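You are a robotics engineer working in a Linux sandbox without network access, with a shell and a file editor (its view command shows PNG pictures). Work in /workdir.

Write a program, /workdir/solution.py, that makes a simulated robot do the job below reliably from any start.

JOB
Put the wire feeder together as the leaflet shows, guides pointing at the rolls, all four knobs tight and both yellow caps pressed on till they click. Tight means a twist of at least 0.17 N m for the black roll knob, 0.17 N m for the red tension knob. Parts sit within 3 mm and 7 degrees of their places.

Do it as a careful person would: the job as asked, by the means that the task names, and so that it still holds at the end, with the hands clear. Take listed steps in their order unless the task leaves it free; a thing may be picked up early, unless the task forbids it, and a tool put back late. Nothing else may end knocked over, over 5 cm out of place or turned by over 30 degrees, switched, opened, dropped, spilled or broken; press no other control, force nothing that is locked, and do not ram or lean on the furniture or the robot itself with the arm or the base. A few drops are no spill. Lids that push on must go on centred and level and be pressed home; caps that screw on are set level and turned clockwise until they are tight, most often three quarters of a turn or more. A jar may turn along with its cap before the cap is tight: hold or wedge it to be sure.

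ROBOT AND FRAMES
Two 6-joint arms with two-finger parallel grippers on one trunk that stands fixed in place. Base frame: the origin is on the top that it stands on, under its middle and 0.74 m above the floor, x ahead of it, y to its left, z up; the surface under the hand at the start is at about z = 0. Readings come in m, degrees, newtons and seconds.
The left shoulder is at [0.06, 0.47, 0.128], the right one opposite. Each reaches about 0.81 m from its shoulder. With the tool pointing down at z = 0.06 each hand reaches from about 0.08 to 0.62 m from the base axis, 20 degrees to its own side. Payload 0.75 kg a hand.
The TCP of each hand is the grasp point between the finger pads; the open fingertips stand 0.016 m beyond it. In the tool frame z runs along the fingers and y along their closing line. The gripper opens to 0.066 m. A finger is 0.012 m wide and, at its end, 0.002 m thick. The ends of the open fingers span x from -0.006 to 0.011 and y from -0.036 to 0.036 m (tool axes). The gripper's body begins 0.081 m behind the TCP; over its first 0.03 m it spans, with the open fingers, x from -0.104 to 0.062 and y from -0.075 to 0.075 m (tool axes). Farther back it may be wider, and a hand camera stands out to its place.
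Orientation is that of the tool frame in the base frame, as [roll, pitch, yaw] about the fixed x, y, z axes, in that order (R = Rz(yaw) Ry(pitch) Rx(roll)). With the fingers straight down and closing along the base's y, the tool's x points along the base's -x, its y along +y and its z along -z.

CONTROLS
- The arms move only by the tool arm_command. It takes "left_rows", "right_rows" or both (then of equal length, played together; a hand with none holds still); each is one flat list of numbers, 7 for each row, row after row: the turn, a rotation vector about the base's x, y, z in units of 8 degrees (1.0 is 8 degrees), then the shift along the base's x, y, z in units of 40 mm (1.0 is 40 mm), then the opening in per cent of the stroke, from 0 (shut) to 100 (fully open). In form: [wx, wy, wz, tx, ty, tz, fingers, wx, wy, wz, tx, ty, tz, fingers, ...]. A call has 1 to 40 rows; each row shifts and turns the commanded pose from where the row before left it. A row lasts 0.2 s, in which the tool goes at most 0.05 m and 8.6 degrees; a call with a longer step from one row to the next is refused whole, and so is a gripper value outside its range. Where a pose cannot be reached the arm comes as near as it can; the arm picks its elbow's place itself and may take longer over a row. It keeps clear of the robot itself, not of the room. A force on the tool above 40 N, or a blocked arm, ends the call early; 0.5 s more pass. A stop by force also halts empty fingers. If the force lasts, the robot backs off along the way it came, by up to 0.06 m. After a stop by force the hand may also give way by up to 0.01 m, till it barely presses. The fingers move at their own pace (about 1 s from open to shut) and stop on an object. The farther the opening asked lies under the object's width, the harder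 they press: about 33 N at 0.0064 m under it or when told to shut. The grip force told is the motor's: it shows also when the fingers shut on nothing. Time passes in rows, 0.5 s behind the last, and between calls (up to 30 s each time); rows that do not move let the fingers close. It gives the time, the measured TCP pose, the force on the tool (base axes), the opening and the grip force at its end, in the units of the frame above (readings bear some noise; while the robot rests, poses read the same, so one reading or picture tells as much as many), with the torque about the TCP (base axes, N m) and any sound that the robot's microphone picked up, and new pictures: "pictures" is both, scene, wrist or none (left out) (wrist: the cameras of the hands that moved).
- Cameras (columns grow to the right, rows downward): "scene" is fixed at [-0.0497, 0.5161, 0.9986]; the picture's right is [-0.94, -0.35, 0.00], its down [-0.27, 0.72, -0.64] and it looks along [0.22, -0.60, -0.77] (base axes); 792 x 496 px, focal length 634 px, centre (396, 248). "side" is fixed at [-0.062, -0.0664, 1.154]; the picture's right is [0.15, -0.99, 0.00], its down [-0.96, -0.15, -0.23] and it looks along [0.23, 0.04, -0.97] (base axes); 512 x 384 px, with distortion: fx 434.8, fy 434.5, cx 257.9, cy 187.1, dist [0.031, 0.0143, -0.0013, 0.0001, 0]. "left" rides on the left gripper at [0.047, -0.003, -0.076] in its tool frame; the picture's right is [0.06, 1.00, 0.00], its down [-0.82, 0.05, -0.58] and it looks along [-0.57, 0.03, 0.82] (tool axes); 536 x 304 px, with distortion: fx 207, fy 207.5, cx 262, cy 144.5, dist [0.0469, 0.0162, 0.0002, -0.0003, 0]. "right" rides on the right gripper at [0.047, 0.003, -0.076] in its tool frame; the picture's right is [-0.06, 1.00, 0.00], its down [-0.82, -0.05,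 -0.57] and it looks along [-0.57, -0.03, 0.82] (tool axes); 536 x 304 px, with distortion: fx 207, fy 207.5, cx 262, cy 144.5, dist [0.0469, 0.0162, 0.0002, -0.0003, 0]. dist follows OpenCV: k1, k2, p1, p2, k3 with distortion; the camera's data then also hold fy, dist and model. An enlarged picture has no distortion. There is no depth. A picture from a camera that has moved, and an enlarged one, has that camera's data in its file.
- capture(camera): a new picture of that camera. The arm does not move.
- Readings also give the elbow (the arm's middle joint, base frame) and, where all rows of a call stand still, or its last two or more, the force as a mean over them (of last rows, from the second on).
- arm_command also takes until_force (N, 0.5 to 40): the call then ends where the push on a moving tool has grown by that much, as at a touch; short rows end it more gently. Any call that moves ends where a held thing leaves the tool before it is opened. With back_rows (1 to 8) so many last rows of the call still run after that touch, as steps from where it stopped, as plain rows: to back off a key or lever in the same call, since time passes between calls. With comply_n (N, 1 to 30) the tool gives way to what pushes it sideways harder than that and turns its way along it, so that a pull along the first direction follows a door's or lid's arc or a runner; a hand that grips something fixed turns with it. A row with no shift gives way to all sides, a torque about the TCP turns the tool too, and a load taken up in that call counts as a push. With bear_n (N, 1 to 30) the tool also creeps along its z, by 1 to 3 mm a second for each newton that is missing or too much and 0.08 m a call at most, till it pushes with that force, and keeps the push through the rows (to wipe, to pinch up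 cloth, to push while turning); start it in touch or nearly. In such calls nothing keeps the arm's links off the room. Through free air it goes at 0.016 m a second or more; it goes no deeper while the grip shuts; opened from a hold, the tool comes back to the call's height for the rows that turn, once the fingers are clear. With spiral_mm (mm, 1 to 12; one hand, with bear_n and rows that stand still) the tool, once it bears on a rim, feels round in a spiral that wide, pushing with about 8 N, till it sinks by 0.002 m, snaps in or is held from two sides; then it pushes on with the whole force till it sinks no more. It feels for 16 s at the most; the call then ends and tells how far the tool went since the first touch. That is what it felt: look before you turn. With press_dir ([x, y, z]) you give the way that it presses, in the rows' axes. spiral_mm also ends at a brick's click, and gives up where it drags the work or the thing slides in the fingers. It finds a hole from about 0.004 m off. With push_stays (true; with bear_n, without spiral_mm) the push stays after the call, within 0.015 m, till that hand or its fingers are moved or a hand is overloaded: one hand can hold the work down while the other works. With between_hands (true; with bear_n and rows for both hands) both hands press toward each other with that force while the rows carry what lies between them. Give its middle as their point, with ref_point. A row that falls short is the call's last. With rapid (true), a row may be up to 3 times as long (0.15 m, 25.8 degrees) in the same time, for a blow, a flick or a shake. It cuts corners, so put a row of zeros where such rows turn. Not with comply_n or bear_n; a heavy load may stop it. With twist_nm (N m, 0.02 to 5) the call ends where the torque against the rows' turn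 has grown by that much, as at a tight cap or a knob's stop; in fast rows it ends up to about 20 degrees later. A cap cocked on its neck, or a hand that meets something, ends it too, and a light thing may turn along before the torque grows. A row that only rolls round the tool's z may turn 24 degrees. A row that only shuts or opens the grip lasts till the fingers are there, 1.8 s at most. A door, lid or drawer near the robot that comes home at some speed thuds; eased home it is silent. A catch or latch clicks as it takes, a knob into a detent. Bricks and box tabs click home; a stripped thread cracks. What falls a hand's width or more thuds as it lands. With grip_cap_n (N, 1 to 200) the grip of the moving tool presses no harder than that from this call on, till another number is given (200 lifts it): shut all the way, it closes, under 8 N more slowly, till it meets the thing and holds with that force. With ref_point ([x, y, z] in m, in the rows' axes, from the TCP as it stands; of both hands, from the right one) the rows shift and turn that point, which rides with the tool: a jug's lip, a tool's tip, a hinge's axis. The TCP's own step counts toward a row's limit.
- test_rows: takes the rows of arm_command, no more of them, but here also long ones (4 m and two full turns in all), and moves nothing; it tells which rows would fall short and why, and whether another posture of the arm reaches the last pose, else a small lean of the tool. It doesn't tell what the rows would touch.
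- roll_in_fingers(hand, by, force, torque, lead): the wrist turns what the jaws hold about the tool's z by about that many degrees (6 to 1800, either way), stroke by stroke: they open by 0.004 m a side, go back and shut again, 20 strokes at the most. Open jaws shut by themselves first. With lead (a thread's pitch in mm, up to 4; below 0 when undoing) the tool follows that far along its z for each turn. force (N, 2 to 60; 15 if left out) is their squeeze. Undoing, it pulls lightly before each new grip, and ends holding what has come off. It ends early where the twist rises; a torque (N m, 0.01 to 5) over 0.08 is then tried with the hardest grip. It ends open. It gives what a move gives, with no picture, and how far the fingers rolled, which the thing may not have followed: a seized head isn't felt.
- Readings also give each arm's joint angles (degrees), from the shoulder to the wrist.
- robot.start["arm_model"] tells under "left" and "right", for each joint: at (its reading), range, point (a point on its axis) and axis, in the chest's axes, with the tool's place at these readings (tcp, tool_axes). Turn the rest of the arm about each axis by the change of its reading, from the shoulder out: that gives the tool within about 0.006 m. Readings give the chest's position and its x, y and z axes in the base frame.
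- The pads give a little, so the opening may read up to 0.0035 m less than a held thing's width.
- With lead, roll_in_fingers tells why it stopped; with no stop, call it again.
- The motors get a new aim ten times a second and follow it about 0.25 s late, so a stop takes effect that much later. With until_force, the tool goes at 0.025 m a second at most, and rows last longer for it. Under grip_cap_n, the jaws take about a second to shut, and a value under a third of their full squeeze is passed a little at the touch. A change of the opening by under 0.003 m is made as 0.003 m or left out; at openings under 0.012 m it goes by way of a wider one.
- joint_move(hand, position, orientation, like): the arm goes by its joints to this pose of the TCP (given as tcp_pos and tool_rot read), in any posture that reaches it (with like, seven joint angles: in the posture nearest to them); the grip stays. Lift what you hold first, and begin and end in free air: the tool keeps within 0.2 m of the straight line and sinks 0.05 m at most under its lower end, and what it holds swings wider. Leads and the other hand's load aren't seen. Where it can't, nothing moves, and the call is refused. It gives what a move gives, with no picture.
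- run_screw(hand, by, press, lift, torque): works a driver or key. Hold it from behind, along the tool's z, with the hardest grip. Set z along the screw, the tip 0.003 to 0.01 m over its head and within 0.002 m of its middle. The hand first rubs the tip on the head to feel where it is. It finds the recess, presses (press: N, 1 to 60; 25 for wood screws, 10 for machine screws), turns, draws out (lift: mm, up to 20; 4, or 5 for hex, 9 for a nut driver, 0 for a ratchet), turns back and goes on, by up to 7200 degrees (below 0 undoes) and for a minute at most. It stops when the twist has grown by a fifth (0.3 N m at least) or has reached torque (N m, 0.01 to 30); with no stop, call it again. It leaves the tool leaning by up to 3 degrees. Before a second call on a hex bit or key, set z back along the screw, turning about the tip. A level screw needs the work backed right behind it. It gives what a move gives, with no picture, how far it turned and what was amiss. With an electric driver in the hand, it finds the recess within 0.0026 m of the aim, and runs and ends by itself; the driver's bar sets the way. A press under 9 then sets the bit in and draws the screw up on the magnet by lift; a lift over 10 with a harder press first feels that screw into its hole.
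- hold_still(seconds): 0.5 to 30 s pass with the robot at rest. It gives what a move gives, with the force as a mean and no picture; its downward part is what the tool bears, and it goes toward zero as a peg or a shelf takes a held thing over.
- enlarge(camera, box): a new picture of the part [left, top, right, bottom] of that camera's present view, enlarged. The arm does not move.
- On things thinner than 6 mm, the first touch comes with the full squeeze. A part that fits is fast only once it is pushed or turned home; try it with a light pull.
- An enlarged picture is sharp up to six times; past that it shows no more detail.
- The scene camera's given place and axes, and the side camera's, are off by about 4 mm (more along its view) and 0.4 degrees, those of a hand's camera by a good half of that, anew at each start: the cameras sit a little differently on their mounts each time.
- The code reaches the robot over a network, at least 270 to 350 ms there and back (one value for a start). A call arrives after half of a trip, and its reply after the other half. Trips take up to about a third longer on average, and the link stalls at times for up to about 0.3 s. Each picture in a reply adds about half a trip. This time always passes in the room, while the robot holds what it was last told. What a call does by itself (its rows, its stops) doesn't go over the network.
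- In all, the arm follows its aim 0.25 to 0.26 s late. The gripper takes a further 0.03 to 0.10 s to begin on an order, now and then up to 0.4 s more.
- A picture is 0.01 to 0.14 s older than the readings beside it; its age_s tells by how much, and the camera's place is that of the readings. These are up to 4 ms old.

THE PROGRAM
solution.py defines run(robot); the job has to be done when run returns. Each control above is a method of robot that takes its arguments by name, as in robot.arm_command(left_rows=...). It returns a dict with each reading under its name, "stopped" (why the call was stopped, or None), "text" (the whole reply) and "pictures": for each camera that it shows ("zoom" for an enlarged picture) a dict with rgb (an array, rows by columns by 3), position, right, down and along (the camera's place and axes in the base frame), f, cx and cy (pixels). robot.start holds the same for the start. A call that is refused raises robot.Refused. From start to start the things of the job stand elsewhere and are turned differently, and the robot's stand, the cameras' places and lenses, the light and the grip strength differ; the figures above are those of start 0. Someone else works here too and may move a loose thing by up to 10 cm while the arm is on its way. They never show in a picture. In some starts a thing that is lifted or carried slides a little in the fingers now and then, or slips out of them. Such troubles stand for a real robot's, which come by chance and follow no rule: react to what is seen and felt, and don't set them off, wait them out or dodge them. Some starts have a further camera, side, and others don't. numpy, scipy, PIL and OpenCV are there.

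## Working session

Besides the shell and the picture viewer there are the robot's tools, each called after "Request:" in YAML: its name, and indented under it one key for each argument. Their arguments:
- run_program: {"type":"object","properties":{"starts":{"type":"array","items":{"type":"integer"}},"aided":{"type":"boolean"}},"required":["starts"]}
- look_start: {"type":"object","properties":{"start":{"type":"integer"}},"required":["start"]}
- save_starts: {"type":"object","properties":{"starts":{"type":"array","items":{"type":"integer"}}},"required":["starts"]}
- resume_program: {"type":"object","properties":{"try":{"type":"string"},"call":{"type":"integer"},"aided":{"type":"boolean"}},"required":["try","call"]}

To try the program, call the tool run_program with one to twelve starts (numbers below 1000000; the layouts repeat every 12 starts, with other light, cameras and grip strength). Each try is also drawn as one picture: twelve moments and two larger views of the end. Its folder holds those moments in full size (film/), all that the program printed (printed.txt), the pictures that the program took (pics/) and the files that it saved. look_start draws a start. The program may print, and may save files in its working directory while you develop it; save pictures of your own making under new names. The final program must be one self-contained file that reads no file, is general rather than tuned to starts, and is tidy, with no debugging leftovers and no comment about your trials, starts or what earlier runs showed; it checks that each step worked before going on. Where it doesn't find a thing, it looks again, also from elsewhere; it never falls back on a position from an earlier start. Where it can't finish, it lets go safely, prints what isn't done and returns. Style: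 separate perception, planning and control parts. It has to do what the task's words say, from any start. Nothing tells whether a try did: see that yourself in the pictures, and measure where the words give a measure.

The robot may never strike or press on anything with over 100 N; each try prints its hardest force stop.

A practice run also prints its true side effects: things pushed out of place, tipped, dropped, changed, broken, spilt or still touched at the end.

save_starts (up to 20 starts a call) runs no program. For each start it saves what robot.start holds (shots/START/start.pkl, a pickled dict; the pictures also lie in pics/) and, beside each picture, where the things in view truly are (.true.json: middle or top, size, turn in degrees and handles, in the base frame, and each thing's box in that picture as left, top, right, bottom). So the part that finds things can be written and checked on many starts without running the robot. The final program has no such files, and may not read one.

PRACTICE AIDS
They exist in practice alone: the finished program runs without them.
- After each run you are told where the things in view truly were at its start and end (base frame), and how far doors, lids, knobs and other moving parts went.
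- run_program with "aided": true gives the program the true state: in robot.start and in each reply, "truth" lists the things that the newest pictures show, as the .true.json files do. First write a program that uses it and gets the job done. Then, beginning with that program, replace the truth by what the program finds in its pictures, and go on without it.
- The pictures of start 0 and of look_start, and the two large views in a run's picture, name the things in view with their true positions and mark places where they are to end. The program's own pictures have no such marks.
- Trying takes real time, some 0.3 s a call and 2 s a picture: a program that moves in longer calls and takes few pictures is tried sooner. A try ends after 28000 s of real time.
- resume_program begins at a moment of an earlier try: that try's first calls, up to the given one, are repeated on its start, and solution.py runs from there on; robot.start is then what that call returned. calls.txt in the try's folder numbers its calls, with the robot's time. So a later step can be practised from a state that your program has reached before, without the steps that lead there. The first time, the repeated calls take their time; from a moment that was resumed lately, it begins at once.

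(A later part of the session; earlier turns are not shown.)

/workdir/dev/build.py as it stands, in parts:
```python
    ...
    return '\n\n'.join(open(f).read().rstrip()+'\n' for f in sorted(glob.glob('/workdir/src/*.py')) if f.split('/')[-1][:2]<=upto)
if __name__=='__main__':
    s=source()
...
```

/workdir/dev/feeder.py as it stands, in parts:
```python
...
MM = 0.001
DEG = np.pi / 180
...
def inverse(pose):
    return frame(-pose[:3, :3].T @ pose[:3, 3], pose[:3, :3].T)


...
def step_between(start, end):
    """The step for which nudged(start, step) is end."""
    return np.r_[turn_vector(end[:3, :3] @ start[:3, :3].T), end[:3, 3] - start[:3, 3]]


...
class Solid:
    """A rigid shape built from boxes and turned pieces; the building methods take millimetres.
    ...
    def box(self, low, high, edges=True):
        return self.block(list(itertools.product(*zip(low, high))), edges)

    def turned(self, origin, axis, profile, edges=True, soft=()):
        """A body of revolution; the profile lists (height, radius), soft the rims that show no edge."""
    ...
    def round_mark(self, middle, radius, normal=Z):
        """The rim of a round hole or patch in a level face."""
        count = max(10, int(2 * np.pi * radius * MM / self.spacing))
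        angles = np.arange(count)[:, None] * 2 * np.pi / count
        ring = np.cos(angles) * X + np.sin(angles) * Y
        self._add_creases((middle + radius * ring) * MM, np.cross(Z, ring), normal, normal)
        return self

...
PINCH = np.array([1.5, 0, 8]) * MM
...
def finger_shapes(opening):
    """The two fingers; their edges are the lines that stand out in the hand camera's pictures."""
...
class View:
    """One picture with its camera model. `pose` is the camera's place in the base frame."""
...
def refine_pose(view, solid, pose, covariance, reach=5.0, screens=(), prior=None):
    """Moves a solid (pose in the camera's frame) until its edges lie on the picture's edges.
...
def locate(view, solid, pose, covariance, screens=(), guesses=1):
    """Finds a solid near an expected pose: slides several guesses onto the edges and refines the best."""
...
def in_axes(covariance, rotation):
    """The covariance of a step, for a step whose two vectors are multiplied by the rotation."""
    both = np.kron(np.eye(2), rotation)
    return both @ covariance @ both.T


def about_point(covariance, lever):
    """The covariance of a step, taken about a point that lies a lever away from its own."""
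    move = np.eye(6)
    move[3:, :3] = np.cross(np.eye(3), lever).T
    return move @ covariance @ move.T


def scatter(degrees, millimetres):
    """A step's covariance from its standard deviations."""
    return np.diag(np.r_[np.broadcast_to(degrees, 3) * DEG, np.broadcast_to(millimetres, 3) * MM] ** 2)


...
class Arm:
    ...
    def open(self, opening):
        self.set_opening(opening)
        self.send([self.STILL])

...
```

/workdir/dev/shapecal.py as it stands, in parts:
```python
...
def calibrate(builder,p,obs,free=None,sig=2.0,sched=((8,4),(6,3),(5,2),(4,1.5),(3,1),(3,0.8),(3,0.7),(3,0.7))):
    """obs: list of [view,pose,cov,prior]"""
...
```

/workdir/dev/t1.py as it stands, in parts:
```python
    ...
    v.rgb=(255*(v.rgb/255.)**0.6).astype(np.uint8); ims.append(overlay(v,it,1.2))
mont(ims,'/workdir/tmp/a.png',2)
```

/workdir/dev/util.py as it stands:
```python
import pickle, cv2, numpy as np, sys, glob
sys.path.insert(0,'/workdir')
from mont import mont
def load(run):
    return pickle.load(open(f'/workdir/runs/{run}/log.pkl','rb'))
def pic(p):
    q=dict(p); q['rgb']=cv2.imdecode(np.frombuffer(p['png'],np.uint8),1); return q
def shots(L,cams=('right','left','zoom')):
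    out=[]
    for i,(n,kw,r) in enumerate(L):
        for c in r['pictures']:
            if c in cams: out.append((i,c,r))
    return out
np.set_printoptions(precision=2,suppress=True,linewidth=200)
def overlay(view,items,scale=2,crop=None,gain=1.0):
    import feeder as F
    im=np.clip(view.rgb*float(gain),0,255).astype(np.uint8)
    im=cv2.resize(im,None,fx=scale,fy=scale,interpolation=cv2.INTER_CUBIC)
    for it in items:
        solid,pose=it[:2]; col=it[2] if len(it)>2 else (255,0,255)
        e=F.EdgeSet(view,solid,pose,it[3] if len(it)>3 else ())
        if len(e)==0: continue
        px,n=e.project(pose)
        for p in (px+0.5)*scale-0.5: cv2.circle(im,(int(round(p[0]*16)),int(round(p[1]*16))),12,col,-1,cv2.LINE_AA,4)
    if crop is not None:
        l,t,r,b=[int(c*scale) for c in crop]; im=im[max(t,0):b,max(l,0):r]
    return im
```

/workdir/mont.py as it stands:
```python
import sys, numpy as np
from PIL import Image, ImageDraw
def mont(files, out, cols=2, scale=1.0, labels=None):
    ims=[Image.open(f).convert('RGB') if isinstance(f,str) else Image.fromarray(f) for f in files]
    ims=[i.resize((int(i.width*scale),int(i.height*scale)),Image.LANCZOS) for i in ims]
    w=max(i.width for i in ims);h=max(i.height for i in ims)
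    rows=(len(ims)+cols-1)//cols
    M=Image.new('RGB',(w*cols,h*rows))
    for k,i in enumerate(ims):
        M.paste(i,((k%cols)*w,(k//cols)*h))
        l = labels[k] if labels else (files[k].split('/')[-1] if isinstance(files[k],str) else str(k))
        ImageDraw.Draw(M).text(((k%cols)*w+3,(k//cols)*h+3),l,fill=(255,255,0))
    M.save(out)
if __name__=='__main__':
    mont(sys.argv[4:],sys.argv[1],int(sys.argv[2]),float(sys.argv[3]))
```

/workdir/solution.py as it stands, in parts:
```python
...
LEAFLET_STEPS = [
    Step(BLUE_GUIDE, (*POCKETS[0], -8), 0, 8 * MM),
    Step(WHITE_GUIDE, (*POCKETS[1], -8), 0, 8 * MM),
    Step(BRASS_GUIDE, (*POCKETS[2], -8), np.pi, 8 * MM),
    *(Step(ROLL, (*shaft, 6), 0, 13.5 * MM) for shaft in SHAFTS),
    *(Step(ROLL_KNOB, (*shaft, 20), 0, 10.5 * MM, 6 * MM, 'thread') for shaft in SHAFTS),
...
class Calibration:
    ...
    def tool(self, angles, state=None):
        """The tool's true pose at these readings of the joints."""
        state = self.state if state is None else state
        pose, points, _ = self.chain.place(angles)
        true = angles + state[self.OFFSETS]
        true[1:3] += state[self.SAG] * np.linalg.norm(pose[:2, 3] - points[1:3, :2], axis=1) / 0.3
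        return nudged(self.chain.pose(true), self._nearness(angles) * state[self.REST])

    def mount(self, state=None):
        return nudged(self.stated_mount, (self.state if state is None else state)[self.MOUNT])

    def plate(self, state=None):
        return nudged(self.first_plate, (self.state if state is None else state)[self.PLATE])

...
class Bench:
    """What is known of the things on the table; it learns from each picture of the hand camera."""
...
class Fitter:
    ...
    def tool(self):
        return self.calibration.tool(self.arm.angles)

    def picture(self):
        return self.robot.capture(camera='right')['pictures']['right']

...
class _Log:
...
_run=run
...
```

```bash
cd /workdir; grep -A100 '===== pressure arm (out' runs/011_start2/out.txt | cut -c1-190 | grep -v 'fit 0\| miss ' | head -50; grep -n 'seated\|=====\|GONE\|MOVED\|trying\|set down' runs/011_start2/out.txt; ls runs/011_start1 runs/011_start1/film; tail -5 runs/011_start1/printed.txt
```

```text
===== pressure arm (outlet side) call 315
  grasp [ 139.8 -292.9   18.5] lean 0 q [ 65.7 -21.6 145.7  -0.   54.5  23.3] open 48.0 cost 0.24
   width 23.8 33.2
   held 0.55 192 [-1.4 -0.2 -4.1] [ 1.9 -2.1 -3. ]
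   t=757.0 off seat [ 0.3  0.9 36.1] tilt 0.4
   FEEL 0
   t=757.0 off seat [ 0.3  0.9 36.1] tilt 0.4
   >> None | stopped in row 2 (right hand): it sank and bears again, or is held from two sides; the commanded pose is now the measured one
   t=769.6 off seat [-0.4  1.9 23.4] tilt 1.4
   FEEL 1
   t=769.6 off seat [-0.4  1.9 23.4] tilt 1.4
   t=787.1 off seat [-2.5  1.9 22.6] tilt 3.4
   FEEL 2
   t=787.1 off seat [-2.5  1.9 22.6] tilt 3.4
   held 0.53 196 [ 0.8  3.  -1.6] [ 0.8 -0.8 -1.9]
   t=791.1 off seat [-2.9  2.3 24.2] tilt 6.0
   held 0.57 196 [-0.5  0.3  0.3] [ 0.1  0.4 -0.5]
   t=809.1 off seat [ 1.   0.1 36.6] tilt 0.2
   FEEL 0
   t=809.1 off seat [ 1.   0.1 36.6] tilt 0.2
   >> None | stopped in row 2 (right hand): it sank and bears again, or is held from two sides; the commanded pose is now the measured one
   t=814.1 off seat [ 0.2  2.8 28.8] tilt 0.5
   FEEL 1
   t=814.1 off seat [ 0.2  2.8 28.8] tilt 0.5
   >> None | stopped in row 2 (right hand): it sank and bears again, or is held from two sides; the commanded pose is now the measured one
   t=828.5 off seat [ 0.1  2.1 22.5] tilt 0.8
   FEEL 2
   t=828.5 off seat [ 0.1  2.1 22.5] tilt 0.8
   held 0.55 198 [ 0.5  8.9 -0.4] [ 0.1 -0.3 -4.2]
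   t=832.5 off seat [ 0.5  2.5 26.5] tilt 8.2
   held 0.5 199 [0.  0.4 0.5] [-0.   0.5 -0.4]
   t=850.6 off seat [ 0.   0.3 37.2] tilt 0.6
   FEEL 0
   t=850.6 off seat [ 0.   0.3 37.2] tilt 0.6
   >> None | stopped in row 2 (right hand): it sank and bears again, or is held from two sides; the commanded pose is now the measured one
   t=860.1 off seat [ 0.9  3.3 29.7] tilt 0.4
   FEEL 1
   t=860.1 off seat [ 0.9  3.3 29.7] tilt 0.4
   t=864.3 off seat [ 1.7  3.2 27.3] tilt 0.4
   FEEL 2
   t=864.3 off seat [ 1.7  3.2 27.3] tilt 0.4
   held 0.53 197 [-0.   3.3 -0.2] [-0.2 -0.  -1.6]
   t=868.3 off seat [ 1.4  3.3 28.7] tilt 3.3
pressure arm (outlet side): there is no free spot to set the part down; trying again
  SETBACK at call 369
pressure arm (outlet side): there is no free spot to set the part down; trying again
  SETBACK at call 370
pressure arm (outlet side): there is no free spot to set the part down; trying again
  SETBACK at call 371
Traceback (most recent call last):
23:===== blue guide (inlet side) call 20
55:   seated 0.59 127 [-0.4  0.4 -1. ] [ 0.2 -0.6 -1.2]
56:===== white guide (middle) call 46
76:   seated 0.8 166 [-0.9 -0.7 -0.1] [ 0.2 -0.2 -0.4]
77:===== brass guide (outlet side) call 63
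97:   seated 0.58 119 [ 2.2 -1.6  0.6] [ 0.   0.6 -1.1]
98:===== drive roll (inlet side) call 80
121:   seated 0.67 195 [ 0.3 -2.3  0. ] [0.4 0.3 0.7]
122:===== drive roll (outlet side) call 99
130:  set down at [165.  35.   0.]
160:   seated 0.67 194 [-0.3 -2.1  0.2] [ 0.4  0.3 -0. ]
161:===== black roll knob (inlet side) call 134
200:   seated 0.36 167 [-0.1 -0.1  0. ] [-0.1  0.3  2. ]
201:===== black roll knob (outlet side) call 201
211:  set down at [195.  20.   0.]
258:   seated 0.38 166 [ 0.1  0.3 -0. ] [-0.5  0.1 -0.2]
259:===== pressure arm (inlet side) call 284
303:   seated 0.62 149 [-0.9  0.6  1.1] [-0.2 -0.2 -1.1]
304:===== pressure arm (outlet side) call 315
384:pressure arm (outlet side): there is no free spot to set the part down; trying again
387:pressure arm (outlet side): there is no free spot to set the part down; trying again
390:pressure arm (outlet side): there is no free spot to set the part down; trying again
runs/011_start1:
calls.txt
film
film.png
log.pkl
out.txt
pics
printed.txt
solution.py

runs/011_start1/film:
00_0s.png
01_27s.png
02_51s.png
03_68s.png
04_89s.png
05_106s.png
06_143s.png
07_190s.png
08_240s.png
09_291s.png
10_364s.png
11_421s.png
  File "solution.py", line 1581, in do
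    raise Setback(f'{step} is not fitted')
<run_path>.Setback: black roll knob (inlet side) is not fitted

real time 508 cpu 22 calls 180
```

```bash
cd /workdir; cat > dev/show.py <<'E'
"""show.py RUN a b : prints calls a..b of a log"""
from util import *
L=load(sys.argv[1]); a,b=int(sys.argv[2]),int(sys.argv[3])
np.set_printoptions(precision=1)
for i in range(a,min(b+1,len(L))):
    n,kw,r=L[i]
    if 'right_tcp_pos' not in r: print(i,n,kw); continue
    rows=np.reshape(kw.get('right_rows',[0]*7),(-1,7)); s=rows.sum(0)
    print(i,f"t={r['t']}",len(rows),'rows',s[:3]*8,s[3:6]*40,round(rows[-1,6]),{k:v for k,v in kw.items() if k not in('right_rows','press_dir')},'->',np.array(r['right_tcp_pos'])*1000,np.array(r['right_joint angles'])[[0,1,3,4,5,6]],'F',np.array(r['right_ft_force']),'T',r['right_ft_torque'],'w',round(r['right_grip_width']*1000,1),(r['stopped'] or '')[:90],r.get('heard',''))
E
cd dev; python3 show.py 011_start0 350 357; python3 show.py 011_start1 120 127; python3 -c "
import pickle
st=pickle.load(open('/workdir/shots/0/start.pkl','rb')); print(st['arm_model']['right']['range'])"
```

```text
350 t=785.1 2 rows [0. 0. 0.] [0. 0. 0.] 0 {'bear_n': 3} -> [318.1 -95.   93.8] [55.9 21.9 85.7 -1.2 71.9 11. ] F [-0.4  1.5  2.5] T [-0.11, 0.05, -0.01] w 23.7  
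351 t=803.2 2 rows [0. 0. 0.] [0. 0. 0.] 0 {'bear_n': 6, 'spiral_mm': 4} -> [319.1 -95.3  85.1] [55.4 21.5 88.2 -0.3 68.2 11.7] F [ 0.8 13.6  2. ] T [-0.06, -0.04, -0.08] w 23.4  
352 capture {'camera': 'right'}
353 t=805.6 1 rows [0. 0. 0.] [0. 0. 0.] 58 {} -> [319.3 -95.3  85.1] [55.5 21.5 88.2 -0.4 68.1 11.9] F [-0.2 -0.1  0. ] T [0.05, 0.04, 0.02] w 37.4  
354 t=808.1 8 rows [ -2.5   2.2 175. ] [0. 0. 0.] 58 {} -> [ 350.8 -121.4   86. ] [  50.9   23.2   85.2   -1.7   72.7 -162. ] F [9.7 0.4 2.6] T [0.14, 0.07, -0.22] w 36.8  
355 t=810.0 5 rows [ 1.2 -0.2  0. ] [-34.2  24.    0.3] 58 {} -> [ 348.5 -123.5   86.4] [  51.3   22.7   86.    -2.5   72.5 -159.7] F [14.9 -9.9 10.6] T [0.27, 0.38, 0.01] w 34.9  
356 t=811.5 5 rows [1.7 0.4 1.6] [-31.9  26.1  -0.1] 58 {} -> [ 349.9 -123.8   86.7] [  51.3   22.6   86.    -2.9   72.3 -158.9] F [ 0.8 -1.1  1.3] T [0.14, -0.04, -0.02] w 37.4 stopped in row 4 (right hand): the arm was blocked (hand on something outside); the comman 
357 t=813.4 5 rows [-0.  -0.  -0.2] [ 0.1 -0.  50. ] 58 {} -> [ 349.2 -124.   125.5] [  51.3   21.6   80.    -2.8   80.9 -159.3] F [ 0.2  0.6 -2.4] T [0.11, -0.08, 0.04] w 37.4  
120 t=303.4 2 rows [ 0.  -0.  -0.3] [ 0.9 -1.7 -0.5] 0 {} -> [ 245.6 -124.8   87.8] [ 63.1   4.9 112.6  -3.3  50.7  20.6] F [0.2 1.4 1.6] T [-0.11, 0.04, 0.0] w 23.8  
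121 t=304.7 2 rows [0. 0. 0.] [0. 0. 0.] 0 {'bear_n': 3} -> [ 246.2 -125.2   85.6] [ 63.    5.  112.9  -3.3  50.2  20.6] F [-0.5  0.9  2.3] T [-0.11, 0.03, -0.03] w 23.8  
122 t=322.8 2 rows [0. 0. 0.] [0. 0. 0.] 0 {'bear_n': 6, 'spiral_mm': 4} -> [ 247.5 -125.    79.1] [ 63.    4.9 114.8  -4.1  46.8  22.9] F [6.5 7.3 8.9] T [0.06, 0.12, 0.02] w 23.8  
123 capture {'camera': 'right'}
124 t=325.3 1 rows [0. 0. 0.] [0. 0. 0.] 58 {} -> [ 247.5 -125.    79.1] [ 63.    4.9 114.9  -4.2  46.7  23. ] F [ 0.  -0.3 -0.6] T [-0.02, 0.0, -0.02] w 37.8  
125 t=328.0 9 rows [  1.3  -3.3 186. ] [0. 0. 0.] 58 {} -> [ 282.4 -146.3   73.3] [  55.    18.8   95.3    1.1   75.7 -167. ] F [13.7 -5.3  0.5] T [0.19, 0.0, -0.18] w 35.7  
126 t=329.7 5 rows [ 8.5 -6.2 -0.4] [-34.   22.8   8.1] 58 {} -> [ 279.2 -151.8   74.8] [  55.8   15.4   99.9   -0.8   70.9 -164.8] F [-1.8 -3.8 -0.4] T [0.07, -0.12, -0.01] w 37.4 stopped in row 5 (right hand): the arm was blocked (hand on something outside); the comman 
127 t=331.5 5 rows [0.  0.  0.1] [-0.1  0.  50. ] 58 {} -> [ 279.  -151.1  115.7] [  55.8   13.4   94.5   -0.5   79.5 -165.3] F [ 0.4  0.9 -3. ] T [0.09, -0.12, 0.01] w 37.8  
[[-175.0, 175.0], [-104.0, 70.0], [0.0, 0.0], [2.0, 178.0], [-175.0, 175.0], [-105.0, 126.0], [-175.0, 175.0]]
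```

```bash
cd /workdir/dev; cat > track.py <<'E'
"""track.py RUN name: prints the true places of things with that name whenever they change"""
from util import *
L=load(sys.argv[1]); seen=set()
for i,(n,kw,r) in enumerate(L):
    for t in r.get('truth',[]):
        if sys.argv[2] in t['name']:
            k=(t['name'],tuple(t['centre']),t.get('yaw'),t.get('tilt'))
            if k not in seen: print(i,*k)
            seen.add(k)
E
python3 track.py 011_start0 white; python3 track.py 011_start2 pressure; python3 - <<'E'
from util import *
L=load('011_start0'); print(L[351][2]['text'][:1500]); print(L[353][2]['text'][:300]); print([ (i,len(r.get('truth',[]))) for i,(n,k,r) in enumerate(L[340:356])])
E
```

```text
0 white wire guide (0.278, -0.018, 0.015) -138.0 0
54 white wire guide (0.275, -0.022, 0.048) -138.0 2
55 white wire guide (0.273, -0.166, 0.1) -91.0 3
57 white wire guide (0.271, -0.17, 0.07) -90.0 1
58 white wire guide (0.269, -0.171, 0.055) -90.0 0
59 white wire guide (0.269, -0.171, 0.052) -90.0 0
60 white wire guide (0.27, -0.169, 0.042) -91.0 1
62 white wire guide (0.27, -0.17, 0.042) -91.0 0
101 white wire guide (0.268, -0.172, 0.044) -89.0 13
0 pressure arm (0.135, -0.327, 0.012) 43.0 0
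0 pressure arm (0.417, -0.344, 0.012) 122.0 0
290 pressure arm (0.411, -0.347, 0.05) 122.0 2
291 pressure arm (0.303, -0.127, 0.121) -90.0 2
293 pressure arm (0.303, -0.123, 0.084) -89.0 3
294 pressure arm (0.299, -0.126, 0.112) -88.0 4
295 pressure arm (0.301, -0.123, 0.099) -88.0 6
296 pressure arm (0.301, -0.124, 0.09) -88.0 6
297 pressure arm (0.3, -0.125, 0.08) -88.0 5
298 pressure arm (0.3, -0.126, 0.076) -88.0 5
299 pressure arm (0.299, -0.125, 0.069) -89.0 7
300 pressure arm (0.299, -0.125, 0.061) -90.0 5
301 pressure arm (0.299, -0.125, 0.057) -90.0 4
303 pressure arm (0.297, -0.126, 0.105) -90.0 3
304 pressure arm (0.3, -0.122, 0.117) -90.0 0
306 pressure arm (0.298, -0.126, 0.104) -90.0 0
307 pressure arm (0.3, -0.127, 0.095) -90.0 1
308 pressure arm (0.299, -0.127, 0.085) -90.0 0
309 pressure arm (0.299, -0.127, 0.083) -90.0 0
310 pressure arm (0.299, -0.125, 0.047) -90.0 0
320 pressure arm (0.135, -0.328, 0.012) 43.0 0
321 pressure arm (0.133, -0.332, 0.059) 43.0 2
322 pressure arm (0.298, -0.212, 0.112) -90.0 3
323 pressure arm (0.297, -0.212, 0.112) -90.0 3
324 pressure arm (0.304, -0.213, 0.098) -94.0 0
325 pressure arm (0.299, -0.218, 0.106) -95.0 3
326 pressure arm (0.305, -0.213, 0.101) -94.0 1
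327 pressure arm (0.299, -0.218, 0.111) -94.0 2
328 pressure arm (0.305, -0.213, 0.105) -94.0 1
329 pressure arm (0.298, -0.218, 0.108) -94.0 2
330 pressure arm (0.305, -0.213, 0.091) -95.0 1
331 pressure arm (0.302, -0.216, 0.081) -94.0 1
332 pressure arm (0.302, -0.215, 0.08) -94.0 1
333 pressure arm (0.301, -0.215, 0.071) -93.0 8
334 pressure arm (0.299, -0.216, 0.07) -91.0 7
335 pressure arm (0.299, -0.215, 0.069) -91.0 6
337 pressure arm (0.299, -0.228, 0.104) -95.0 3
338 pressure arm (0.301, -0.217, 0.11) -95.0 1
339 pressure arm (0.302, -0.217, 0.11) -95.0 1
340 pressure arm (0.306, -0.211, 0.106) -95.0 2
341 pressure arm (0.298, -0.219, 0.109) -95.0 2
342 pressure arm (0.305, -0.212, 0.103) -95.0 1
343 pressure arm (0.298, -0.218, 0.106) -95.0 2
344 pressure arm (0.304, -0.213, 0.102) -95.0 1
345 pressure arm (0.299, -0.218, 0.11) -95.0 2
346 pressure arm (0.305, -0.214, 0.093) -95.0 1
347 pressure arm (0.302, -0.216, 0.081) -95.0 1
348 pressure arm (0.303, -0.216, 0.081) -95.0 1
349 pressure arm (0.302, -0.213, 0.074) -95.0 1
350 pressure arm (0.302, -0.215, 0.071) -95.0 8
351 pressure arm (0.303, -0.215, 0.071) -96.0 8
353 pressure arm (0.3, -0.217, 0.111) -95.0 1
354 pressure arm (0.301, -0.217, 0.111) -95.0 1
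355 pressure arm (0.301, -0.217, 0.112) -95.0 1
356 pressure arm (0.305, -0.214, 0.101) -95.0 1
357 pressure arm (0.3, -0.218, 0.11) -95.0 3
358 pressure arm (0.304, -0.213, 0.102) -95.0 0
359 pressure arm (0.298, -0.218, 0.108) -95.0 3
360 pressure arm (0.303, -0.212, 0.099) -95.0 4
361 pressure arm (0.299, -0.218, 0.106) -95.0 7
362 pressure arm (0.304, -0.212, 0.089) -95.0 4
363 pressure arm (0.302, -0.216, 0.079) -95.0 5
366 pressure arm (0.303, -0.213, 0.073) -97.0 2
367 pressure arm (0.303, -0.213, 0.073) -96.0 2
369 pressure arm (0.3, -0.218, 0.105) -95.0 2
370 pressure arm (0.301, -0.216, 0.155) -95.0 2
371 pressure arm (0.302, -0.214, 0.205) -95.0 2
372 pressure arm (0.302, -0.214, 0.26) -95.0 2
t: 803.2
left_tcp_pos: [0.3957, 0.4699, 0.2683]
left_tool_rot: [-180.0, -0.7, 179.8]
left_ft_force: [-0.1, -0.5, 0.4]
left_mean force: [0.0, 0.03, 0.04]
left_ft_torque: [0.01, 0.01, 0.01]
left_grip_width: 0.0659
left_grip_force: 0.1
left_joint angles: [0.0, -3.6, 0.0, 86.5, 0.0, 97.9, -0.2]
left_elbow: [0.101, 0.4701, 0.431]
right_tcp_pos: [0.3191, -0.0953, 0.0851]
right_tool_rot: [179.8, 2.2, -136.2]
right_ft_force: [0.8, 13.6, 2.0]
right_mean force: [0.42, 0.44, 7.43]
right_ft_torque: [-0.06, -0.04, -0.08]
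right_grip_width: 0.0234
right_grip_force: 32.6
right_joint angles: [55.4, 21.5, 0.0, 88.2, -0.3, 68.2, 11.7]
right_elbow: [0.154, -0.3339, 0.3851]
right joints allow a turn about the tool's z of: [160.0, -180.0]
the right tool went since the first touch: [0.0003, -0.0002, -0.0006]
chest position: [0.0001, -0.0, 0.128]
chest axes: [[1.0, 0.0, 0.0], [0.0, 1.0, 0.0], [0.0, 0.0, 1.0]]
t: 805.6
left_tcp_pos: [0.3957, 0.4699, 0.2683]
left_tool_rot: [-180.0, -0.7, 179.8]
left_ft_force: [0.3, -0.5, 0.4]
left_mean force: [0.15, 0.08, 0.05]
left_ft_torque: [0.0, -0.01, 0.0]
left_grip_width: 0.0659
left_grip_force: 0.0
left_joint angles: [0.0, -3.6, 0.0, 86.5, 0.0, 97.9, -0.2]
left_elbo
[(0, 16), (1, 16), (2, 16), (3, 16), (4, 16), (5, 16), (6, 16), (7, 16), (8, 16), (9, 16), (10, 16), (11, 16), (12, 16), (13, 16), (14, 16), (15, 16)]
```

```bash
cd /workdir/dev; sed -n 259,303p ../runs/011_start2/out.txt | grep -v ' miss ' | cut -c1-150; python3 - <<'E'
from util import *
ims=[]
for run,ids in (('011_start2',(292,302,305,323)),('011_start0',(254,272))):
    L=load(run)
    for i in ids:
        while not L[i][2]['pictures']: i+=1
        ims.append(np.clip(pic(L[i][2]['pictures']['right'])['rgb']*1.4,0,255).astype(np.uint8)[0:230,120:420].repeat(2,0).repeat(2,1)); print(i)
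mont(ims,'/workdir/tmp/a.png',3)
E
```

```text
===== pressure arm (inlet side) call 284
   no fit 0.0 0
  grasp [ 414.6 -378.4   18.5] lean 0 q [ 14.3   9.5 111.1   0.   57.9  72.3] open 48.0 cost 0.4
   width 23.8 33.3
   no fit 0.86 14
   held 0.46 165 [0.3 4.2 1.6] [ 2.9  1.3 -2.5]
   t=686.9 off seat [-0.3 -1.3 33.7] tilt 0.1
   FEEL 0
   t=686.9 off seat [-0.3 -1.3 33.7] tilt 0.1
   >> None | stopped in row 2 (right hand): it sank and bears again, or is held from two sides; the commanded pose is now the measured one
   t=691.0 off seat [-1.3 -0.8 21.2] tilt 1.0
   FEEL 1
   t=691.0 off seat [-1.3 -0.8 21.2] tilt 1.0
   >> None | stopped in row 2 (right hand): it sank and bears again, or is held from two sides; the commanded pose is now the measured one
   t=699.1 off seat [-1.3 -1.1 13.5] tilt 0.8
   FEEL 2
   t=699.1 off seat [-1.3 -1.1 13.5] tilt 0.8
   fit 0.71 46 chi2 6.2 [ 0.1 -0.1 -0.1] [0.9 0.4 1. ]
   held 0.41 166 [-0.2  2.7 -2.7] [-0.6 -1.9 -0.3]
   t=703.1 off seat [ 0.7 -0.3 10.5] tilt 3.2
   no fit 0.0 9
   held 0.51 184 [-0.  -0.2  0.8] [-1.9  0.4  2.9]
   t=713.7 off seat [ 0.3 -0.3 33.4] tilt 0.1
   FEEL 0
   t=713.7 off seat [ 0.3 -0.3 33.4] tilt 0.1
   >> None | stopped in row 2 (right hand): it sank and bears again, or is held from two sides; the commanded pose is now the measured one
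   t=720.3 off seat [-0.5  2.1 -2.6] tilt 0.5
   fit 0.65 50 chi2 0.9 [0.1 0.  0.1] [-0.3  0.3  0.2]
   held 0.45 189 [ 0.7  2.7 -0.3] [ 0.4 -0.4 -2. ]
   t=720.3 off seat [-0.3  1.4 -0.8] tilt 2.3
   fit 0.71 84 chi2 3.2 [0.  0.1 0.1] [ 0.6 -0.2  0.7]
   seated 0.62 149 [-0.9  0.6  1.1] [-0.2 -0.2 -1.1]
292
302
305
323
254
272
```

View /workdir/tmp/a.png

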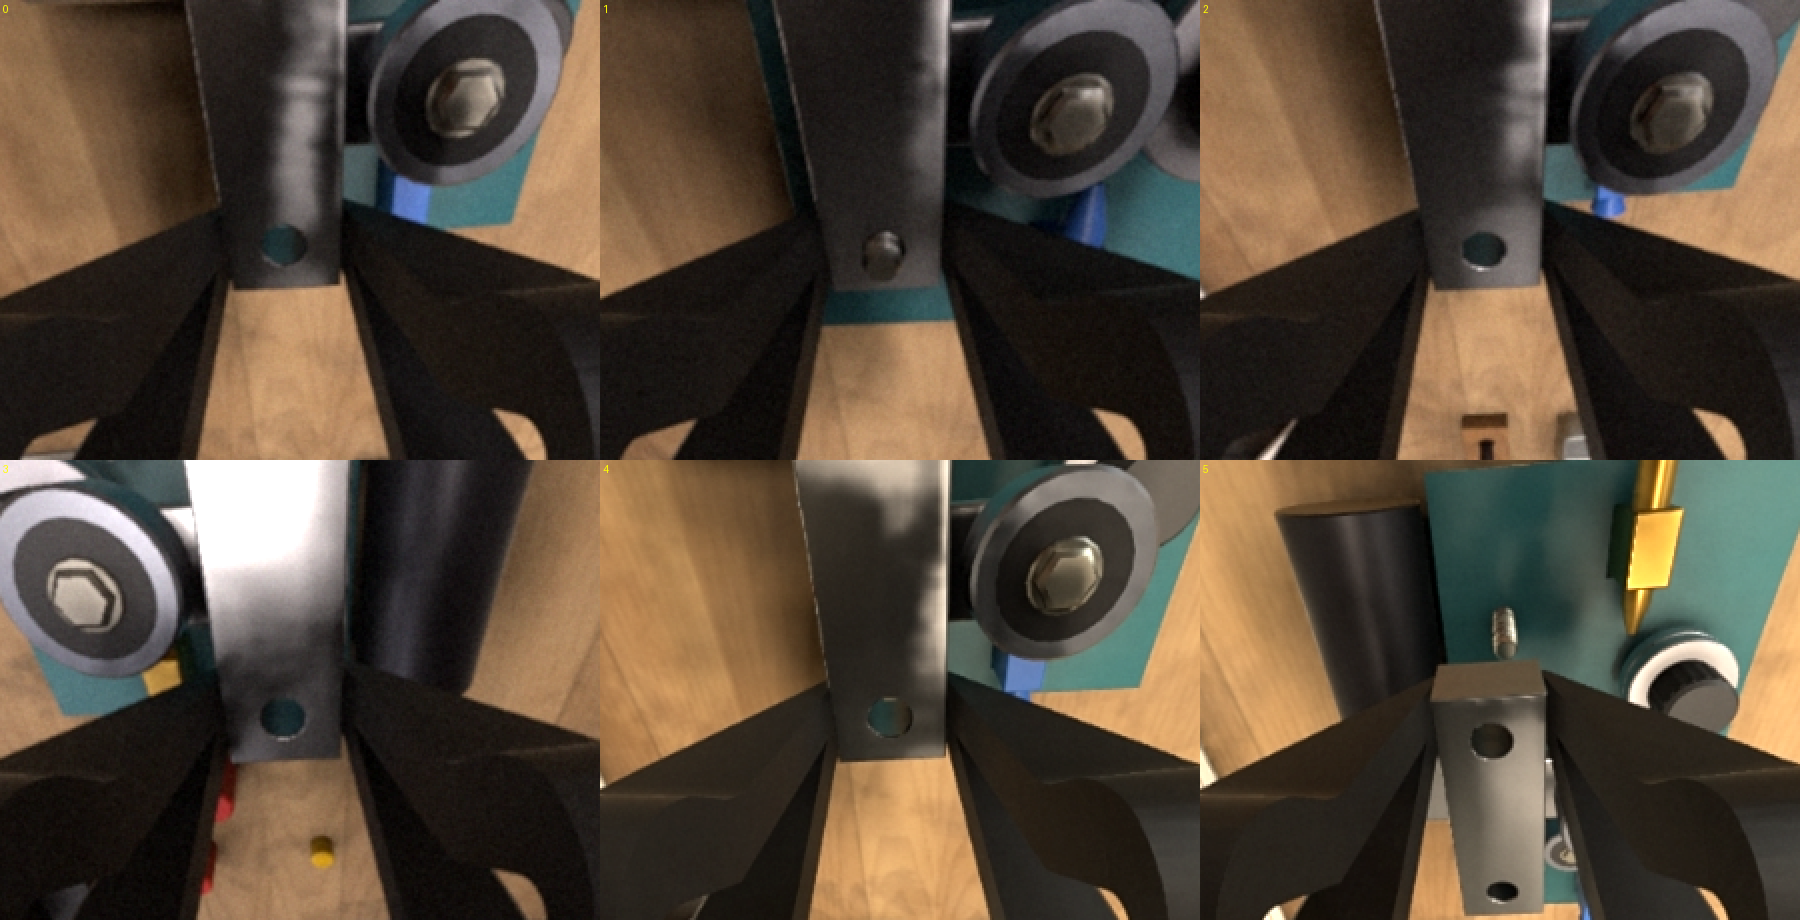

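```bash
cd /workdir/dev; cat shapecal.py; cat > replay.py <<'E'
"""replay(run): runs the run's own solution.py on its log and gathers (call, view pose, tool pose, mount, held) for each hand picture."""
import importlib.util,re,pickle,sys,io,contextlib,os
def replay(run):
    f=f'/workdir/runs/{run}/views.pkl'
    if os.path.exists(f): return pickle.load(open(f,'rb'))
    s=re.sub(r'\n_RESUME=.*\n',f'\n_RESUME={(run,10**6)!r}\n',open(f'/workdir/runs/{run}/solution.py').read())
    p=f'/workdir/tmp/rp_{run}.py'; open(p,'w').write(s)
    spec=importlib.util.spec_from_file_location('rp',p); S=importlib.util.module_from_spec(spec); sys.modules['rp']=S; spec.loader.exec_module(S); os.remove(p)
    class R:
        class Refused(Exception): pass
        def __getattr__(s,k): raise EOFError(k)
    out=[]; old=S.Bench.take_in
    def take_in(self,picture,angles,opening,held=None):
        v=old(self,picture,angles,opening,held); c=self.calibration
        out.append(dict(call=len(S.LOG.log)-1,pose=v.pose,tool=c.tool(angles),mount=c.mount(),plate=c.plate(),opening=opening,angles=angles,held=held and (held.kind.name,held.pose),
                        fitted=[S.LEAFLET_STEPS.index(x) for x in self.fitted],leaflets=self.leaflets)); return v
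    S.Bench.take_in=take_in; S.LOG=S._Log(R())
    with contextlib.redirect_stdout(io.StringIO()):
        try: S._run(S.LOG)
        except Exception as e: print(repr(e),file=sys.stderr)
    pickle.dump(out,open(f,'wb')); return out
if __name__=='__main__':
    for r in sys.argv[1:]: print(r,len(replay(r)))
E
OPENBLAS_NUM_THREADS=1 python3 replay.py 011_start0 011_start1 011_start2
```

```text
from util import *
from feeder import *
from scipy.spatial import cKDTree
def calibrate(builder,p,obs,free=None,sig=2.0,sched=((8,4),(6,3),(5,2),(4,1.5),(3,1),(3,0.8),(3,0.7),(3,0.7))):
    """obs: list of [view,pose,cov,prior]"""
    names=free or list(p); p=dict(p); p0=dict(p); n=len(names)
    for reach,spread in sched:
        S=builder(p); Sd=[builder({**p,k:p[k]+0.02}) for k in names]
        H=np.eye(n)/sig**2; g=-np.array([p[k]-p0[k] for k in names])/sig**2; back=[]
        for o in obs:
            v,T,cov,prior=o[:4]; e=EdgeSet(v,S,T,o[4] if len(o)>4 else ())
            if len(e)<10: back.append(None); continue
            px,nr=e.project(T); pl,st=e.candidates(px,nr,reach); J=e.slopes(T,px,nr)
            m,w=match_edges(pl,st,np.zeros(len(e)),spread); eye=inverse(T)[:3,3]
            Jp=np.zeros((len(e),n))
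            for k,s2 in enumerate(Sd):
                P2=s2.edges_from(eye)[0]; d,i=cKDTree(P2).query(e.points); ok=d<0.1*MM
                Jp[ok,k]=(((P2[i]-e.points)@T[:3,:3].T)*J[:,3:]).sum(1)[ok]/0.02
            w=w/spread**2; K=np.linalg.inv(cov)
            A=J.T*w@J+K; B=J.T*w@Jp; a=J.T@(w*m)-K@step_between(prior,T); Ai=np.linalg.inv(A)
            H+=Jp.T*w@Jp-B.T@Ai@B; g+=Jp.T@(w*m)-B.T@Ai@a; back.append((Ai,a,B))
        dp=np.linalg.solve(H,g)
        for k,d in zip(names,dp): p[k]+=d
        for o,b in zip(obs,back):
            if b: o[1]=nudged(o[1],b[0]@(b[1]-b[2]@dp))
    sd=np.sqrt(np.diag(np.linalg.inv(H)))
    print(' '.join(f'{k}={p[k]:.2f}({s:.2f})' for k,s in zip(names,sd)))
    return p
def wcov(v,rot,pos):
    R=v.pose[:3,:3].T; B=np.kron(np.eye(2),R); return B@np.diag(np.r_[np.array(rot)*DEG,np.array(pos)*MM]**2)@B.T
def slide(v,S,W,reach):
    sh,sc=slide_onto_edges(v,S,inverse(v.pose)@W,reach)
    return frame(v.on_level(v.pixels_of_base(W[:3,3])+sh,W[2,3])[0],W[:3,:3]),sc
011_start0 77
011_start1 47
011_start2 57Setback('red tension knob (inlet side) is not fitted')
Setback('black roll knob (inlet side) is not fitted')
Setback('pressure arm (outlet side) is not fitted')
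```

```bash
cd /workdir/dev; cat > lever1.py <<'E'
from shapecal import *
from replay import replay
G=lambda p:type('P',(),p)
def lever(p):
    g=G(p); s=Solid(1.5).box((-g.l,-g.w,0),(g.l,g.w,18)).box((-11,-45,0),(11,-12,3),edges=False)
    s.turned((0,-g.ry,0),Z,[(4.5,g.rr),(g.z2-.8,g.rr),(g.z2,g.rr2)],soft=(1,)).round_mark((0,-g.ry,g.z2),g.ri).round_mark((0,-g.ry,g.zb),g.rb)
    s.spacing=MM
    for x in (-1,1): s.round_mark((x*26,0,18),g.hr)
    return s
obs=[]
for run in ('011_start0','011_start2'):
    L=load(run); first=None
    for o in replay(run):
        if not o['held'] or o['held'][0]!='pressure arm': first=None; continue
        if first is None: first=o['held'][1]
        v=View(pic(L[o['call']][2]['pictures']['right'])); M=o['mount']; T=inverse(M)@first
        cov=in_axes(about_point(scatter((.7,4,.7),(2,.4,2)),first[:3,3]-PINCH),M[:3,:3].T); sc=[(finger_shapes(o['opening']),inverse(M),.3*MM)]
        bar=Solid(1.5).box((-37,-12,0),(37,12,18)); bar.spacing=.5*MM; bar.round_mark((26,0,18),4.65).round_mark((-26,0,18),4.65)
        obs.append([v,locate(v,bar,T,cov,sc,10).pose,cov,T,sc,o['call'],M])
p=dict(l=37,w=12,ry=28,rr=15,z2=18,rr2=14.3,ri=11,zb=22,rb=5,hr=4.65)
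ims=[overlay(o[0],[(lever(p),o[1],(255,0,255),o[4])],2,(120,0,420,230),1.4) for o in obs[:3]]
p=calibrate(lever,p,obs,sched=((12,6),(12,5),(8,4),(8,4),(6,3),(5,2),(4,1.5),(3,1),(3,0.8),(3,0.7),(3,0.7)))
for o in obs: d=step_between(o[6]@o[3],o[6]@o[1]); print(o[5],d[:3]/DEG,d[3:]/MM,round(refine_pose(o[0],lever(p),o[1],o[2],3,o[4]).support,2))
ims+=[overlay(o[0],[(lever(p),o[1],(255,0,255),o[4])],2,(120,0,420,230),1.4) for o in (obs[0],obs[2],obs[8])]
mont(ims,'/workdir/tmp/a.png',3)
E
OPENBLAS_NUM_THREADS=1 python3 lever1.py
```

```text
l=36.54(0.05) w=11.80(0.02) ry=28.06(0.08) rr=13.91(0.05) z2=20.75(0.10) rr2=13.06(0.04) ri=11.58(0.04) zb=25.96(0.11) rb=4.49(0.02) hr=4.46(0.02)
254 [ 0.4 -4.  -0.4] [-0.  -0.2  2.9] 0.46
260 [ 0.7 -2.6 -0.3] [ 0.7 -0.4  1.4] 0.46
272 [ 0.7 -0.4 -0.4] [ 0.4  0.  -0.3] 0.72
283 [ 0.8 -2.7 -0.1] [ 0.3 -0.1 -2. ] 0.61
292 [ 0.4 -1.3 -0.2] [-0.  -0.   2.3] 0.47
302 [ 0.5  5.6 -0.5] [ 1.3 -0.3 -1.6] 0.44
305 [ 0.9  5.3 -0.4] [ 1.1 -0.4 -1.1] 0.52
311 [ 0.4  5.3 -0.2] [ 1.3 -0.2 -1.6] 0.47
323 [ 0.  -2.9  0.2] [-0.8 -0.1  0.7] 0.47
336 [ 0.4  0.9 -0.9] [ 0.1 -0.6 -1.4] 0.47
339 [ 0.3  0.2 -0.5] [ 0.2 -0.5 -1.5] 0.49
352 [-0.8  9.9  0.1] [ 1.   0.1 -6.6] 0.45
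355 [-0.6 10.1  0.1] [ 1.   0.1 -6.7] 0.43
368 [-1.4 12.7  0. ] [ 0.6  0.3 -7.7] 0.45
```

View /workdir/tmp/a.png

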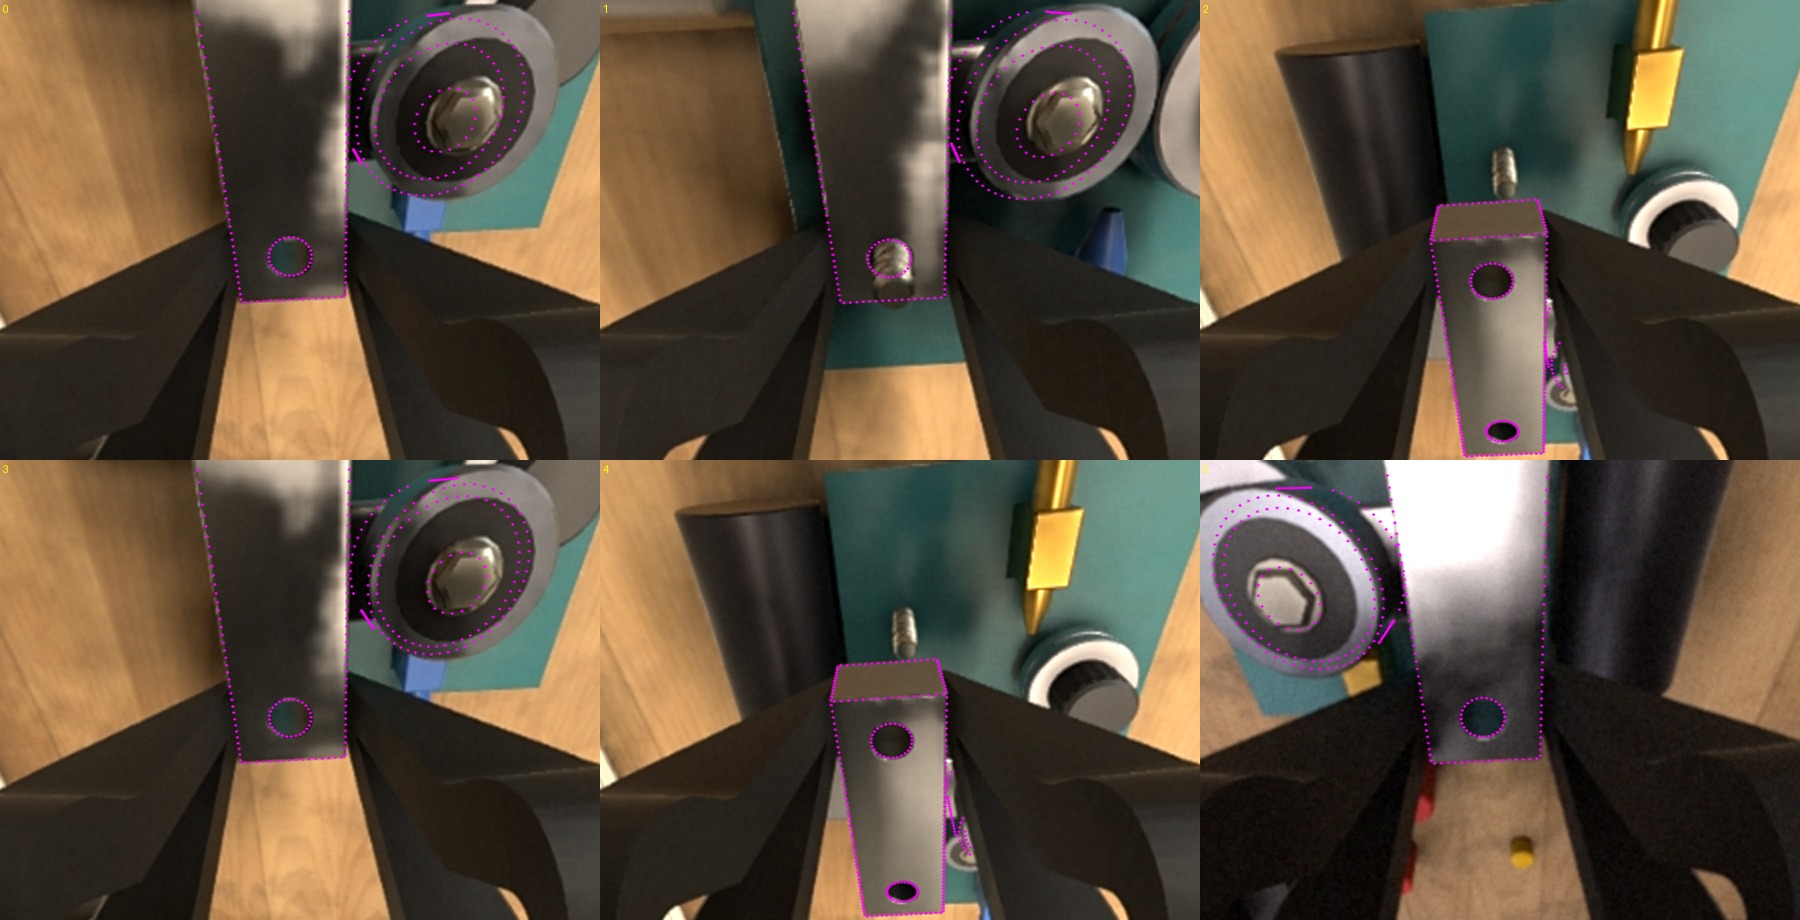

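```bash
cd /workdir/dev; sed -i 's/^p=dict(l=37.*/p=dict(l=37,w=12,ry=30.3,rr=15,z2=19.5,rr2=14.3,ri=11,zb=23,rb=5,hr=4.65)/; s/sched=((12,6),(12,5),(8,4),(8,4),(6,3)/sched=((6,3),(6,3),(5,2)/' lever1.py; OPENBLAS_NUM_THREADS=1 python3 lever1.py; python3 -c "
import cv2; im=cv2.imread('/workdir/tmp/a.png'); cv2.imwrite('/workdir/tmp/a.png',im[460:])"
```

```text
l=37.07(0.05) w=11.94(0.02) ry=31.37(0.06) rr=15.28(0.03) z2=19.07(0.07) rr2=14.63(0.03) ri=11.22(0.02) zb=21.53(0.08) rb=4.85(0.02) hr=4.59(0.02)
254 [-0.6 -1.2 -0.7] [ 0.6 -0.1  2.5] 0.61
260 [ 0.1 -1.5 -0.4] [ 0.7 -0.3  2.1] 0.68
272 [ 0.2 -0.6 -0.4] [-0.6  0.2  0.7] 0.77
283 [ 0.4 -1.8 -0.2] [-0.5  0.  -1.5] 0.67
292 [-0.1 -0.5 -0.3] [-0.1  0.1  2.9] 0.6
302 [-0.3  9.3 -0.8] [ 1.6 -0.4 -2.6] 0.58
305 [-0.9  6.9 -0.3] [ 1.   0.1 -0.9] 0.7
311 [ 0.1  8.7 -0.6] [ 1.5 -0.4 -2.4] 0.62
323 [ 0.1 -0.5  0.4] [-0.9 -0.2  1.2] 0.74
336 [ 0.8  2.7 -0.8] [-0.1 -0.7 -0.9] 0.74
339 [ 0.7  2.9 -0.4] [-0.1 -0.6 -1.1] 0.74
352 [ 0.6 12.3 -0. ] [ 0.  -0.4 -5.8] 0.71
355 [ 0.5 12.2  0. ] [ 0.  -0.2 -5.8] 0.64
368 [ 0.5 15.6  0.2] [-0.2 -0.1 -7.5] 0.68
```

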